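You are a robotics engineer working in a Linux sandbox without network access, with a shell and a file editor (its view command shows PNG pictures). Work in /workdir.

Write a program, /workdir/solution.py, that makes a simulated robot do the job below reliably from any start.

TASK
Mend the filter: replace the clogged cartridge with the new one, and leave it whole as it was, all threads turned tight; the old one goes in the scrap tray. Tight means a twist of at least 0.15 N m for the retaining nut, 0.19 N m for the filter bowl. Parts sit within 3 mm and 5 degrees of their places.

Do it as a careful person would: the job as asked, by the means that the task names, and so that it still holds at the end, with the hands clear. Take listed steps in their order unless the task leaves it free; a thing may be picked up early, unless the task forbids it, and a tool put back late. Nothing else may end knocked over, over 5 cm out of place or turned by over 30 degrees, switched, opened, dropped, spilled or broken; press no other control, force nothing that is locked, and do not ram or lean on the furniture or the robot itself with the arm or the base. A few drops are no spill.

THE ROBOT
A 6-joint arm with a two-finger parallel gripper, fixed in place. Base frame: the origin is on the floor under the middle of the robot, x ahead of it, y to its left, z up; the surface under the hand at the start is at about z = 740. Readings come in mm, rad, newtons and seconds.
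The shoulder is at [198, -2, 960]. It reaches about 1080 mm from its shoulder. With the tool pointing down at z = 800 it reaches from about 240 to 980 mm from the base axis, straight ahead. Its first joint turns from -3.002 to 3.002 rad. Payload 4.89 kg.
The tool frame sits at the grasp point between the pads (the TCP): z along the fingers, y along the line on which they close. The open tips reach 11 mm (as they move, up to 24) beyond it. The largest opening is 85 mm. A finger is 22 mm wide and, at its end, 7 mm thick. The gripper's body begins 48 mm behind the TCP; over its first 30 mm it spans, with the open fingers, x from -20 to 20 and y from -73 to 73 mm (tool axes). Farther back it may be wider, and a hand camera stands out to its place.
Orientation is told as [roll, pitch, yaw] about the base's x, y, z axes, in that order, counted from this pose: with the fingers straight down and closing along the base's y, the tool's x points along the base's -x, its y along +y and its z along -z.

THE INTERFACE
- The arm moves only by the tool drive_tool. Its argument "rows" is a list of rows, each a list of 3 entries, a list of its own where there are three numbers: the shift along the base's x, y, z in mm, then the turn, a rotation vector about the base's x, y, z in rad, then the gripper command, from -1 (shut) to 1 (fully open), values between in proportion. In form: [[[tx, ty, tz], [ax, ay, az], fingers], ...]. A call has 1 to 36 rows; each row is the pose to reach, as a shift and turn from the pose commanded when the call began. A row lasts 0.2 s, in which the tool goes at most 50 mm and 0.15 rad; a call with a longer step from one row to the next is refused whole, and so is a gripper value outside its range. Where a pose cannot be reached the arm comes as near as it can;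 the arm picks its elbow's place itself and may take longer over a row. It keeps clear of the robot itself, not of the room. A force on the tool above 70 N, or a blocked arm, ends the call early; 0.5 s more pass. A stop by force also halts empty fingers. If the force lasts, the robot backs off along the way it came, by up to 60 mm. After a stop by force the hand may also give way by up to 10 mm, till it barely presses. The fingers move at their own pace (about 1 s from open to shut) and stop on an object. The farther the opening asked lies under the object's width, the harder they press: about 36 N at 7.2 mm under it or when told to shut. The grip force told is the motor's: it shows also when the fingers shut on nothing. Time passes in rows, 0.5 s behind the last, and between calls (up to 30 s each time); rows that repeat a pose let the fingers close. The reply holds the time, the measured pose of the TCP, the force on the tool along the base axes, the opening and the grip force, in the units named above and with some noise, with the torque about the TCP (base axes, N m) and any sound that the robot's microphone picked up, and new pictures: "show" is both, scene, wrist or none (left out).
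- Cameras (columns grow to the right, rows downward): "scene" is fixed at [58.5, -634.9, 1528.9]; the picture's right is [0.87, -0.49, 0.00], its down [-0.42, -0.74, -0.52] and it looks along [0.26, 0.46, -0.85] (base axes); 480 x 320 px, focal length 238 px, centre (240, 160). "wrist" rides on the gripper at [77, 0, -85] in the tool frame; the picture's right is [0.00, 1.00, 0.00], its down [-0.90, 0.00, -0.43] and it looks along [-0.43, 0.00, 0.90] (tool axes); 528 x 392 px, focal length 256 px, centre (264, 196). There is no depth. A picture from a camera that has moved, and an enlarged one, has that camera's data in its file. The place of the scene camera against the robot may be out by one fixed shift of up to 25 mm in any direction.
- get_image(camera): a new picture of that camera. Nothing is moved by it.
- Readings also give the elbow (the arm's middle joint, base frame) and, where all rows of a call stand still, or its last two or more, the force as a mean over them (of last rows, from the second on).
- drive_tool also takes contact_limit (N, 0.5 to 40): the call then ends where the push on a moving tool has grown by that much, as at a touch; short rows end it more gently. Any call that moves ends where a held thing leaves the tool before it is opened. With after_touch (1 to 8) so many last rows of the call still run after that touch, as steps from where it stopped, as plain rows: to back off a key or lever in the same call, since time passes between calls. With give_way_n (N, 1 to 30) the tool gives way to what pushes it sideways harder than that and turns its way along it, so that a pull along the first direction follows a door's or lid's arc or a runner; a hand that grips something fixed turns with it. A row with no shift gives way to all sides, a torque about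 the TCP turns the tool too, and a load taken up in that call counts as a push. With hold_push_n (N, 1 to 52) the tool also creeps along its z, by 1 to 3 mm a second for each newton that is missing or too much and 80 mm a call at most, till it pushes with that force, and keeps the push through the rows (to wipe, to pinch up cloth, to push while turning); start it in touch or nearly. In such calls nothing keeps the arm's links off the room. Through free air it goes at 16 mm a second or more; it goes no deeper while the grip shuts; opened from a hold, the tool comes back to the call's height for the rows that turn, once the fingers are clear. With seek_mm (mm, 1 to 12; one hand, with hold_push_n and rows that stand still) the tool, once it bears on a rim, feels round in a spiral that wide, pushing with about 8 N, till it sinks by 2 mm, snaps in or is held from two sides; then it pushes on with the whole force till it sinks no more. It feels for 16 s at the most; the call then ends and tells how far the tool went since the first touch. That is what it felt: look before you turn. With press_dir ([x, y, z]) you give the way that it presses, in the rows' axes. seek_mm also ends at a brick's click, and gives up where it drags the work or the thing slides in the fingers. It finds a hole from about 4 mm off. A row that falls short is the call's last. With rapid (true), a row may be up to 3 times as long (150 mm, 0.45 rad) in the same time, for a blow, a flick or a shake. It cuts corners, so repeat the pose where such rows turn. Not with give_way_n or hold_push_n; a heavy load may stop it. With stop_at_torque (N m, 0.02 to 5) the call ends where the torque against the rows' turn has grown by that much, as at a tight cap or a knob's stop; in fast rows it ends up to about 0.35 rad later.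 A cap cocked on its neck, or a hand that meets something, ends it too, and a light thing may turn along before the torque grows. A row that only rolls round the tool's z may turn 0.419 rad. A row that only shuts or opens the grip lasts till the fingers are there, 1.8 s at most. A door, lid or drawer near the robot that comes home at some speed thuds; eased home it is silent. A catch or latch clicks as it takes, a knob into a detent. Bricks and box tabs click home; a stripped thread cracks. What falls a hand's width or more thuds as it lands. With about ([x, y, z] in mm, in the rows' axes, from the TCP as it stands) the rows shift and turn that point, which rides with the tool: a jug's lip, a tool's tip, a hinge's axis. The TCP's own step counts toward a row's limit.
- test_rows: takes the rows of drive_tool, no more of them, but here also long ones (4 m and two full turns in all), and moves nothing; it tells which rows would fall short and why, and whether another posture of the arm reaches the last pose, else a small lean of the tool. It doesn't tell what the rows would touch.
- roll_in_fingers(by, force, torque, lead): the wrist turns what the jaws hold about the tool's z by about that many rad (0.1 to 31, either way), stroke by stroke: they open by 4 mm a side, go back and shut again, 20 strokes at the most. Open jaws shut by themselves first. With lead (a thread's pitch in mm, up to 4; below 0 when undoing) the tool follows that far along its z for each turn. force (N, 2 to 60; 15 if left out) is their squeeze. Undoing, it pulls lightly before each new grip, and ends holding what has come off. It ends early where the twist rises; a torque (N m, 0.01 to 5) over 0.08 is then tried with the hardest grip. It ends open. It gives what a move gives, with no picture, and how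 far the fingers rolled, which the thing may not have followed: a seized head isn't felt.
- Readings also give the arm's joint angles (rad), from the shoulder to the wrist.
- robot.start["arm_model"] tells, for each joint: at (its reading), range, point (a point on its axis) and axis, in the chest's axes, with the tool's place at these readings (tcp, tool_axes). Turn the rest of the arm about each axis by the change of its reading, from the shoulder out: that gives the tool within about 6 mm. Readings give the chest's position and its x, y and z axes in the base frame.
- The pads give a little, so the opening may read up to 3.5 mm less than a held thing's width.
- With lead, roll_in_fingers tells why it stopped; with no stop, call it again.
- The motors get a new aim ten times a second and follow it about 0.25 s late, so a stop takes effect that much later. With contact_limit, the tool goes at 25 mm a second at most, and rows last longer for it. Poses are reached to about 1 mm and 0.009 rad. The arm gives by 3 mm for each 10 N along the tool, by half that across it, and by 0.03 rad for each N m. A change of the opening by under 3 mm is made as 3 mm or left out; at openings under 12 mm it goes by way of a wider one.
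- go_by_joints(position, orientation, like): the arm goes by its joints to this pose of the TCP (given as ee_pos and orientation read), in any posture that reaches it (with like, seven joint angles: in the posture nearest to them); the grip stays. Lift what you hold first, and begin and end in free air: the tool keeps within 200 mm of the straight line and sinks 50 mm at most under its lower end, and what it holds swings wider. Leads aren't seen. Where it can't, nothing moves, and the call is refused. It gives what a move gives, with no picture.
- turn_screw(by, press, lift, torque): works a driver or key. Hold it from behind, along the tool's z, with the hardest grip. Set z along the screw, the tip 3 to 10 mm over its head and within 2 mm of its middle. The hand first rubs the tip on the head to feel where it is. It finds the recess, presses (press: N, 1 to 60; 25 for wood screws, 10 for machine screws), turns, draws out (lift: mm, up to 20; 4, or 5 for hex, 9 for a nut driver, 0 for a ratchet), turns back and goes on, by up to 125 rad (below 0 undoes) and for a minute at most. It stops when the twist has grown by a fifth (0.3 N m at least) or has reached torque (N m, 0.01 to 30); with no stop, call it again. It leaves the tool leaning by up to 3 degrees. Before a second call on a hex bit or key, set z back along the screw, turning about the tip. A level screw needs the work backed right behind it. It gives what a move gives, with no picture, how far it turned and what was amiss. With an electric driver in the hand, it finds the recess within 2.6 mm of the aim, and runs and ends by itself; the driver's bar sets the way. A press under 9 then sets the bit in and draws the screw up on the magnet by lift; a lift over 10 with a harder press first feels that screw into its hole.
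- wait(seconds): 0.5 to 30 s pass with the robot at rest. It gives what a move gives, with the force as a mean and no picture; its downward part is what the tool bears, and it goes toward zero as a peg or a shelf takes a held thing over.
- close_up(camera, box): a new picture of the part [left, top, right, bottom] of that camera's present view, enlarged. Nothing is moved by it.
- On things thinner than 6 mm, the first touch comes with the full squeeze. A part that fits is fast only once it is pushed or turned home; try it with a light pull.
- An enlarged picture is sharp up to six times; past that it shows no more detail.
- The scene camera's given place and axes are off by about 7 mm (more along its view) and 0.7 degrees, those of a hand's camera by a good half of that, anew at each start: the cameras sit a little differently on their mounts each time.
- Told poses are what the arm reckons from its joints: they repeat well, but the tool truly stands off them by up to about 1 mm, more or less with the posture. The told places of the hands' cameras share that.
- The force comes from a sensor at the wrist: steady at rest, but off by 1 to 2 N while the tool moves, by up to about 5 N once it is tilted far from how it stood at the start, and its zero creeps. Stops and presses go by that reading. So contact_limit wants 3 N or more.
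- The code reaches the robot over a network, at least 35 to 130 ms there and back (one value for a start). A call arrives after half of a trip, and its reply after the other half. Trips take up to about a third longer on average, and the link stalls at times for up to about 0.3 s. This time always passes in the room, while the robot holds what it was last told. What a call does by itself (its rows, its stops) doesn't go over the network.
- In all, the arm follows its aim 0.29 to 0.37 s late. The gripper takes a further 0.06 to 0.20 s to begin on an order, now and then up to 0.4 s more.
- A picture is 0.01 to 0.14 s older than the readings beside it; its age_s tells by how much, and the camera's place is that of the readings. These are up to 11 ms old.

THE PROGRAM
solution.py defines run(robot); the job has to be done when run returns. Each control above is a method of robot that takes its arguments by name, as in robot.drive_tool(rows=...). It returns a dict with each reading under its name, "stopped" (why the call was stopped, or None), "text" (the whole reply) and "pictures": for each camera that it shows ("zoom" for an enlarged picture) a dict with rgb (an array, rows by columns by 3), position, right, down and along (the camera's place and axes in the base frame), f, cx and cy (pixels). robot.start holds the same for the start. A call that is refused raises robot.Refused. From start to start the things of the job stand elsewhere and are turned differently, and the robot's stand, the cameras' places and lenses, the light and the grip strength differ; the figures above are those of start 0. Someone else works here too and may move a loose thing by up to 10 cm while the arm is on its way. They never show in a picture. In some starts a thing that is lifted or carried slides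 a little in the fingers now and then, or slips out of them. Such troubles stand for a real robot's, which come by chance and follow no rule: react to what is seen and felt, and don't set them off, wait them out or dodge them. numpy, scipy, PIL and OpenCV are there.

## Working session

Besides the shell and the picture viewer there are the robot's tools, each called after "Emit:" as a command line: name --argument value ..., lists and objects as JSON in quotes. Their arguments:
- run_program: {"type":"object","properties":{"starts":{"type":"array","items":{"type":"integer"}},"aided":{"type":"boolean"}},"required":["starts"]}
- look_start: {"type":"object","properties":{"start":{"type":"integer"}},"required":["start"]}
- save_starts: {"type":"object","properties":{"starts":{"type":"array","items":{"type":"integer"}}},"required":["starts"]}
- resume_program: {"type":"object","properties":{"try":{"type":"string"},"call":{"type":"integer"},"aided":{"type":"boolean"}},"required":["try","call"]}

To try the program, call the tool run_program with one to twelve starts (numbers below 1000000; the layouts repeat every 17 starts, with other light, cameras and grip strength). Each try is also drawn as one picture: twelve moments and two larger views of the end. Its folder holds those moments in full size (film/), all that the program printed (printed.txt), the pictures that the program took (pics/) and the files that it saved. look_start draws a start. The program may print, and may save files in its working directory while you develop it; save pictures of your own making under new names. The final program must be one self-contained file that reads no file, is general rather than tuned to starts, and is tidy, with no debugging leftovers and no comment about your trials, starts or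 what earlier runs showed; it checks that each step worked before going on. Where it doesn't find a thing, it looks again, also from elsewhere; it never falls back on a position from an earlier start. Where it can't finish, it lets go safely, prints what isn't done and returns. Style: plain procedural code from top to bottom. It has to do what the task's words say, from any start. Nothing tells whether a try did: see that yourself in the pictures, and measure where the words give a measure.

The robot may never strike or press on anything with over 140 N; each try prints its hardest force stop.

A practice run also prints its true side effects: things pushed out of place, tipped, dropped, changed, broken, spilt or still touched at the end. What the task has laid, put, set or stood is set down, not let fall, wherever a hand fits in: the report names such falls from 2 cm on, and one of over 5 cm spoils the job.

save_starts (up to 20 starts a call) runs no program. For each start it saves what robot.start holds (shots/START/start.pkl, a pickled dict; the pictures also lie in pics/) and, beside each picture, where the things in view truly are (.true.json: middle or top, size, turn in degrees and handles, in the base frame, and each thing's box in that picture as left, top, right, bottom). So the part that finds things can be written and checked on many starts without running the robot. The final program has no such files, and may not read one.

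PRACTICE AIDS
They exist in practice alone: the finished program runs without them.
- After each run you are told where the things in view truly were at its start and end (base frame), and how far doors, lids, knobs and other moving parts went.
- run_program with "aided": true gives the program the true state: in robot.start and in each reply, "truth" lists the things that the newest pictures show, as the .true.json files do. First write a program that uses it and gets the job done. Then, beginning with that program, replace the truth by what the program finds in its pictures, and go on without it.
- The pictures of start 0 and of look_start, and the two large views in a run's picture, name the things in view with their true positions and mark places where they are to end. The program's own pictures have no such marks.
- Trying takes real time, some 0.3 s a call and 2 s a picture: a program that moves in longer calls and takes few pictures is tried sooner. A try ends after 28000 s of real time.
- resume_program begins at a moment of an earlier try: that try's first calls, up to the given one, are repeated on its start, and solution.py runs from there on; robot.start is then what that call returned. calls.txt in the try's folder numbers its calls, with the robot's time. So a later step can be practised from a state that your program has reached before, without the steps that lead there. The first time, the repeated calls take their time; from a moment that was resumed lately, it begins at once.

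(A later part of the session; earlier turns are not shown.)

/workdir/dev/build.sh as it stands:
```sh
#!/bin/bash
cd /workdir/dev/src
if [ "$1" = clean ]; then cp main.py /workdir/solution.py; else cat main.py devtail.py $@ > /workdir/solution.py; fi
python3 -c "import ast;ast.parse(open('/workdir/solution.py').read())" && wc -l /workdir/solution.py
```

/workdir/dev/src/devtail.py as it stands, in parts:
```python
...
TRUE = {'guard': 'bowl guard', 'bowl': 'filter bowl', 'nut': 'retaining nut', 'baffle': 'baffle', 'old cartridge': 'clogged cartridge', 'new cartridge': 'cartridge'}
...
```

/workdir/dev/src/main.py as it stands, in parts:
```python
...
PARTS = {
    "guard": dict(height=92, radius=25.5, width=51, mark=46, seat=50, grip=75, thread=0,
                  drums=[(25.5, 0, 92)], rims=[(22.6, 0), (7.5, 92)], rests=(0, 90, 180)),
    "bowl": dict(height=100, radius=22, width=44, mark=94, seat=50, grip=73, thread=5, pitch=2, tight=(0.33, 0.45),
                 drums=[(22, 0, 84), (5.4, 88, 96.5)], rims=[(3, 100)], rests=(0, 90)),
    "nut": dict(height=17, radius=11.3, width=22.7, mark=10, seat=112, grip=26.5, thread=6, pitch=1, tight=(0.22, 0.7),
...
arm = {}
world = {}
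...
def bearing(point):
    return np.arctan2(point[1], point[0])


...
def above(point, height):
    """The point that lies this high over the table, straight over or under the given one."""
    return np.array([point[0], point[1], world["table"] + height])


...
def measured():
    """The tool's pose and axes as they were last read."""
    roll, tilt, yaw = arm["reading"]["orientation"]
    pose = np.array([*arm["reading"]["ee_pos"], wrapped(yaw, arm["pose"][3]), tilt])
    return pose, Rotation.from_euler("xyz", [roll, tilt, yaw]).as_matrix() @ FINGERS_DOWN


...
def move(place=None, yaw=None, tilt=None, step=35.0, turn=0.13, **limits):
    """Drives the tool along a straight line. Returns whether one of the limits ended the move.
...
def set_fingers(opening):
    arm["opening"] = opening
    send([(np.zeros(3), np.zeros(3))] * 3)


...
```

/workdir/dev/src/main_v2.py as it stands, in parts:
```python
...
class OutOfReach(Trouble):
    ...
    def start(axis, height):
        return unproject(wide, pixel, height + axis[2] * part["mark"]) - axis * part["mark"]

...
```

```bash
cd /workdir/runs; for r in 055_start504 056_start507; do echo == $r; cat $r/printed.txt | cut -c1-300; head -14 $r/log.txt | cut -c1-220; head -3 $r/calls.txt; grep -n "" $r/calls.txt | sed -n '380,390p;448,456p'; done
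```

```text
== 055_start504
from -57.0 wound [-0.24 20.  ] free at -37 T [-0.   -0.    0.01 -0.   -0.    0.01 -0.   -0.   -0.   -0.   -0.01 -0.   -0.   -0.01]
calls 32 cpu 0
   1 drive n3 t973.3 p[471.1, -650.2, 915.5] o[-0.003, 0.002, -2.286] F[-0.1, 0.6, 0.7] Tz-0.02 w0.0 g27.4   
   1    TRUTH cartridge [470.0, -650.0, 824.0] yaw -64.0 tilt 0
   1    TRUTH bowl guard [471.0, -510.0, 786.0] yaw -173.0 tilt 0
   1    TRUTH leaflet [508.0, -901.0, 873.0] yaw 166.0 tilt 0
   1    TRUTH scrap tray [174.0, -715.0, 752.0] yaw 154.0 tilt 0
   2 get_image 
   2    TRUTH baffle [470.0, -650.0, 846.0] yaw 179.0 tilt 0
   2    TRUTH retaining nut [470.0, -650.0, 860.0] yaw -150.0 tilt 0
   2    TRUTH filter bowl [331.0, -611.0, 790.0] yaw -57.0 tilt 0
   2    TRUTH clogged cartridge [174.0, -716.0, 761.0] yaw 157.0 tilt 0
   3 drive n3 t974.7 p[471.1, -650.2, 915.5] o[-0.004, 0.002, -2.234] F[0.2, 0.1, 0.4] Tz0.0 w0.0 g27.6   
   4 get_image 
   5 drive n3 t976.0 p[471.3, -650.1, 915.4] o[-0.002, 0.002, -2.168] F[0.1, 0.2, 0.6] Tz0.0 w0.0 g27.8   
   6 get_image 
1 3.1 s drive_tool
2 3.2 s get_image
3 5.8 s drive_tool
380:380 946.4 s drive_tool
381:381 954.4 s drive_tool
382:382 961.1 s drive_tool
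383:383 966.1 s drive_tool
384:384 969.3 s drive_tool
385:385 970.8 s drive_tool
386:386 973.3 s drive_tool
387:387 973.3 s get_image
388:388 974.7 s drive_tool
389:389 974.7 s get_image
390:390 976.0 s drive_tool
== 056_start507
from -67.0 wound [ 0.01 -0.  ] free at -67 T [-0.    0.01  0.02 -0.    0.01  0.02  0.01  0.01 -0.   -0.    0.01  0.02  0.01 -0.  ]
calls 32 cpu 0
   1 drive n3 t1140.6 p[519.9, -699.8, 936.9] o[0.002, 0.0, 0.431] F[-0.3, 1.1, 0.2] Tz-0.01 w0.0 g31.1   
   1    TRUTH cartridge [520.0, -700.0, 824.0] yaw 83.0 tilt 0
   1    TRUTH bowl guard [440.0, -580.0, 786.0] yaw -179.0 tilt 0
   1    TRUTH leaflet [527.0, -970.0, 873.0] yaw 179.0 tilt 0
   1    TRUTH scrap tray [276.0, -750.0, 752.0] yaw -155.0 tilt 0
   2 get_image 
   2    TRUTH baffle [520.0, -700.0, 846.0] yaw 168.0 tilt 0
   2    TRUTH retaining nut [520.0, -700.0, 860.0] yaw 54.0 tilt 0
   2    TRUTH filter bowl [520.0, -700.0, 840.0] yaw -67.0 tilt 0
   3 drive n3 t1142.0 p[519.9, -699.8, 936.9] o[0.001, 0.0, 0.487] F[0.2, 1.0, -0.5] Tz0.0 w0.0 g30.9   
   4 get_image 
   5 drive n3 t1143.4 p[519.9, -699.8, 936.9] o[0.002, 0.0, 0.548] F[-0.5, 0.7, -0.2] Tz-0.01 w0.0 g31.1   
   6 get_image 
   7 drive n3 t1144.7 p[520.0, -699.8, 936.9] o[0.002, 0.0, 0.607] F[-0.4, 0.3, -0.5] Tz-0.02 w0.0 g31.3   
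1 2.8 s drive_tool
2 2.9 s get_image
3 5.6 s drive_tool
380:380 956.5 s drive_tool
381:381 957.8 s drive_tool
382:382 965.8 s drive_tool
383:383 971.3 s drive_tool
384:384 976.4 s drive_tool
385:385 977.9 s drive_tool
386:386 979.4 s drive_tool
387:387 982.7 s drive_tool
388:388 982.7 s close_up
389:389 984.9 s drive_tool
390:390 984.9 s get_image
448:448 1133.9 s drive_tool
449:449 1134.9 s drive_tool
450:450 1136.6 s drive_tool
451:451 1138.3 s drive_tool
452:452 1140.6 s drive_tool
453:453 1140.7 s get_image
454:454 1142.0 s drive_tool
455:455 1142.1 s get_image
456:456 1143.4 s drive_tool
```

```bash
cd /workdir/dev; cat > src/x_undo.py <<'EOF'
def _run(robot):
    arm.update(robot=robot, reading=robot.start, pose=np.zeros(5), opening=60, holds=None, pivot=np.array([60., 0]))
    arm["pose"][3] = bearing(robot.start['ee_pos'])
    arm["pose"], arm["axes"] = measured()
    world.update(fitted=set(), table=740.0)
    key = 'nut' if robot.start['ee_pos'][2] < 925 else 'bowl'
    name, part = TRUE[key], PARTS[key]
    def truth():
        return [t for t in robot.get_image(camera='wrist')['truth'] if t['name'] == name][0]
    set_fingers(part['width'] + 14)
    place = arm['pose'][:3].copy(); usual = bearing(place)
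    move(place, usual - 1.35, 0.0)
    move(above(place, part['seat'] + part['grip']), step=6)
    set_fingers(0)
    print(name, 'width', arm['reading']['grip_width'], 'grip', arm['reading']['grasp_force'], 'Tz', arm['reading']['ft_torque'][2])
    y0 = truth()['yaw']; out = []
    for k in range(34):
        move(yaw=arm['pose'][3] + 0.07)
        out.append(((truth()['yaw'] - y0 + 20) % 360 - 20, -arm['reading']['ft_torque'][2]))
        if k > 8 and max(t for a, t in out[-6:]) < 0.06 and out[-1][0] - out[-6][0] > 16: break
    a, T = np.array(out).T; k = (0.25 if key == 'nut' else 0.34) / 28.6; use = a > 2
    r = least_squares(lambda x: (x[0] + k * np.maximum(x[1] - a, 0) - T)[use], [0.02, 25])
    print(name, 'yaw', y0, 'wound', r.x.round(2), 'twist at start', round(r.x[0] + k * r.x[1], 3), ' '.join(f'{x:.0f}:{t:.2f}' for x, t in out))
    set_fingers(part['width'] + 12)
EOF
./build.sh x_undo.py
```

```text
1381 /workdir/solution.py
```

Emit:
resume_program --try "054_start504" --call 385 --aided true

```text
start 504: the program ran to its end; ended at 1014 s after 52 calls; force stops 0; side effects: none; picture: runs/058_start504/film.png
truly, at the start (base frame, mm): cartridge middle [398.0, -544.0, 757.0], turned -18.0 degrees; bowl guard middle [470.0, -650.0, 836.0], turned 180.0 degrees; scrap tray top [174.0, -715.0, 744.0], turned 154.0 degrees; scrap tray middle [174.0, -715.0, 752.0], turned 154.0 degrees
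truly, at the end (base frame, mm): cartridge middle [470.0, -650.0, 824.0], turned -64.0 degrees; baffle middle [470.0, -650.0, 846.0], turned 180.0 degrees; retaining nut middle [470.0, -650.0, 860.0], turned -90.0 degrees; filter bowl middle [331.0, -611.0, 790.0], turned -57.0 degrees; bowl guard middle [471.0, -510.0, 786.0], turned -173.0 degrees; leaflet middle [508.0, -901.0, 873.0], turned 166.0 degrees; scrap tray middle [174.0, -715.0, 752.0], turned 154.0 degrees
retaining nut width 22.3 grip 34.2 Tz 0.0
retaining nut yaw -150.0 wound [ 0.05 27.98] twist at start 0.293 0:0.21 1:0.18 1:0.12 2:0.13 2:0.08 2:-0.00 2:0.13 3:0.16 4:0.29 8:0.26 11:0.16 16:0.16 19:0.16 23:0.13 28:0.13 31:0.09 35:0.06 39:0.04 43:-0.00 48:0.01 51:0.03 56:0.03 60:0.05
calls 52 cpu 1
```

Emit:
resume_program --try "054_start507" --call 451 --aided true

```text
start 507: the program ran to its end; ended at 1169 s after 30 calls; force stops 0; side effects: none; picture: runs/059_start507/film.png
truly, at the start (base frame, mm): cartridge middle [348.0, -585.0, 757.0], turned 100.0 degrees; bowl guard middle [520.0, -700.0, 836.0], turned -180.0 degrees; scrap tray top [276.0, -750.0, 744.0], turned -155.0 degrees; scrap tray middle [276.0, -750.0, 752.0], turned -155.0 degrees
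truly, at the end (base frame, mm): cartridge middle [520.0, -700.0, 824.0], turned 83.0 degrees; baffle middle [520.0, -700.0, 846.0], turned 168.0 degrees; retaining nut middle [520.0, -700.0, 860.0], turned 54.0 degrees; filter bowl middle [520.0, -700.0, 840.0], turned -19.0 degrees; bowl guard middle [440.0, -580.0, 786.0], turned -179.0 degrees; clogged cartridge middle [276.0, -750.0, 761.0], turned 164.0 degrees; scrap tray top [276.0, -750.0, 744.0], turned -155.0 degrees; leaflet middle [527.0, -970.0, 873.0], turned 179.0 degrees; scrap tray middle [276.0, -750.0, 752.0], turned -155.0 degrees
filter bowl width 44.0 grip 42.1 Tz 0.02
filter bowl yaw -67.0 wound [ 0.02 28.26] twist at start 0.356 3:0.33 7:0.28 11:0.23 15:0.18 19:0.14 24:0.06 28:-0.00 31:0.01 36:0.02 39:0.03 44:0.01 48:0.03
calls 30 cpu 0
```

```bash
cd /workdir/dev; ./build.sh clean; cmp src/main_v7.py ../solution.py && echo restored
```

```text
1286 /workdir/solution.py
restored
```

```bash
cd /workdir; cmp solution.py runs/057_start523/solution.py && cmp solution.py runs/054_start500/solution.py && echo "delivered file == tested file"; grep -nE "open\(|pickle|truth|import os|np\.load" solution.py; for d in runs/054_* runs/057_*; do grep -H "Trying\|Stopped" $d/printed.txt; done; echo; grep -l "whole and tight" runs/054_*/printed.txt runs/057_*/printed.txt | wc -l; python3 -m pyflakes solution.py 2>&1 | head
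```

```text
delivered file == tested file
runs/054_start500/printed.txt:Trying again: the guard has shifted in the fingers.
runs/054_start500/printed.txt:Trying again: the guard has shifted in the fingers.
runs/054_start501/printed.txt:Trying again: the baffle slipped out of the fingers.
runs/054_start503/printed.txt:Trying again: the nut is no longer where it was.
runs/054_start505/printed.txt:Trying again: the new cartridge is no longer where it was.
runs/054_start505/printed.txt:Trying again: the guard has shifted in the fingers.
runs/054_start511/printed.txt:Trying again: the new cartridge is no longer where it was.
runs/057_start514/printed.txt:Trying again: the nut has shifted in the fingers.
runs/057_start514/printed.txt:Trying again: the nut is no longer where it was.
runs/057_start519/printed.txt:Trying again: the nut is no longer where it was.

24
python3.13: No module named pyflakes
```

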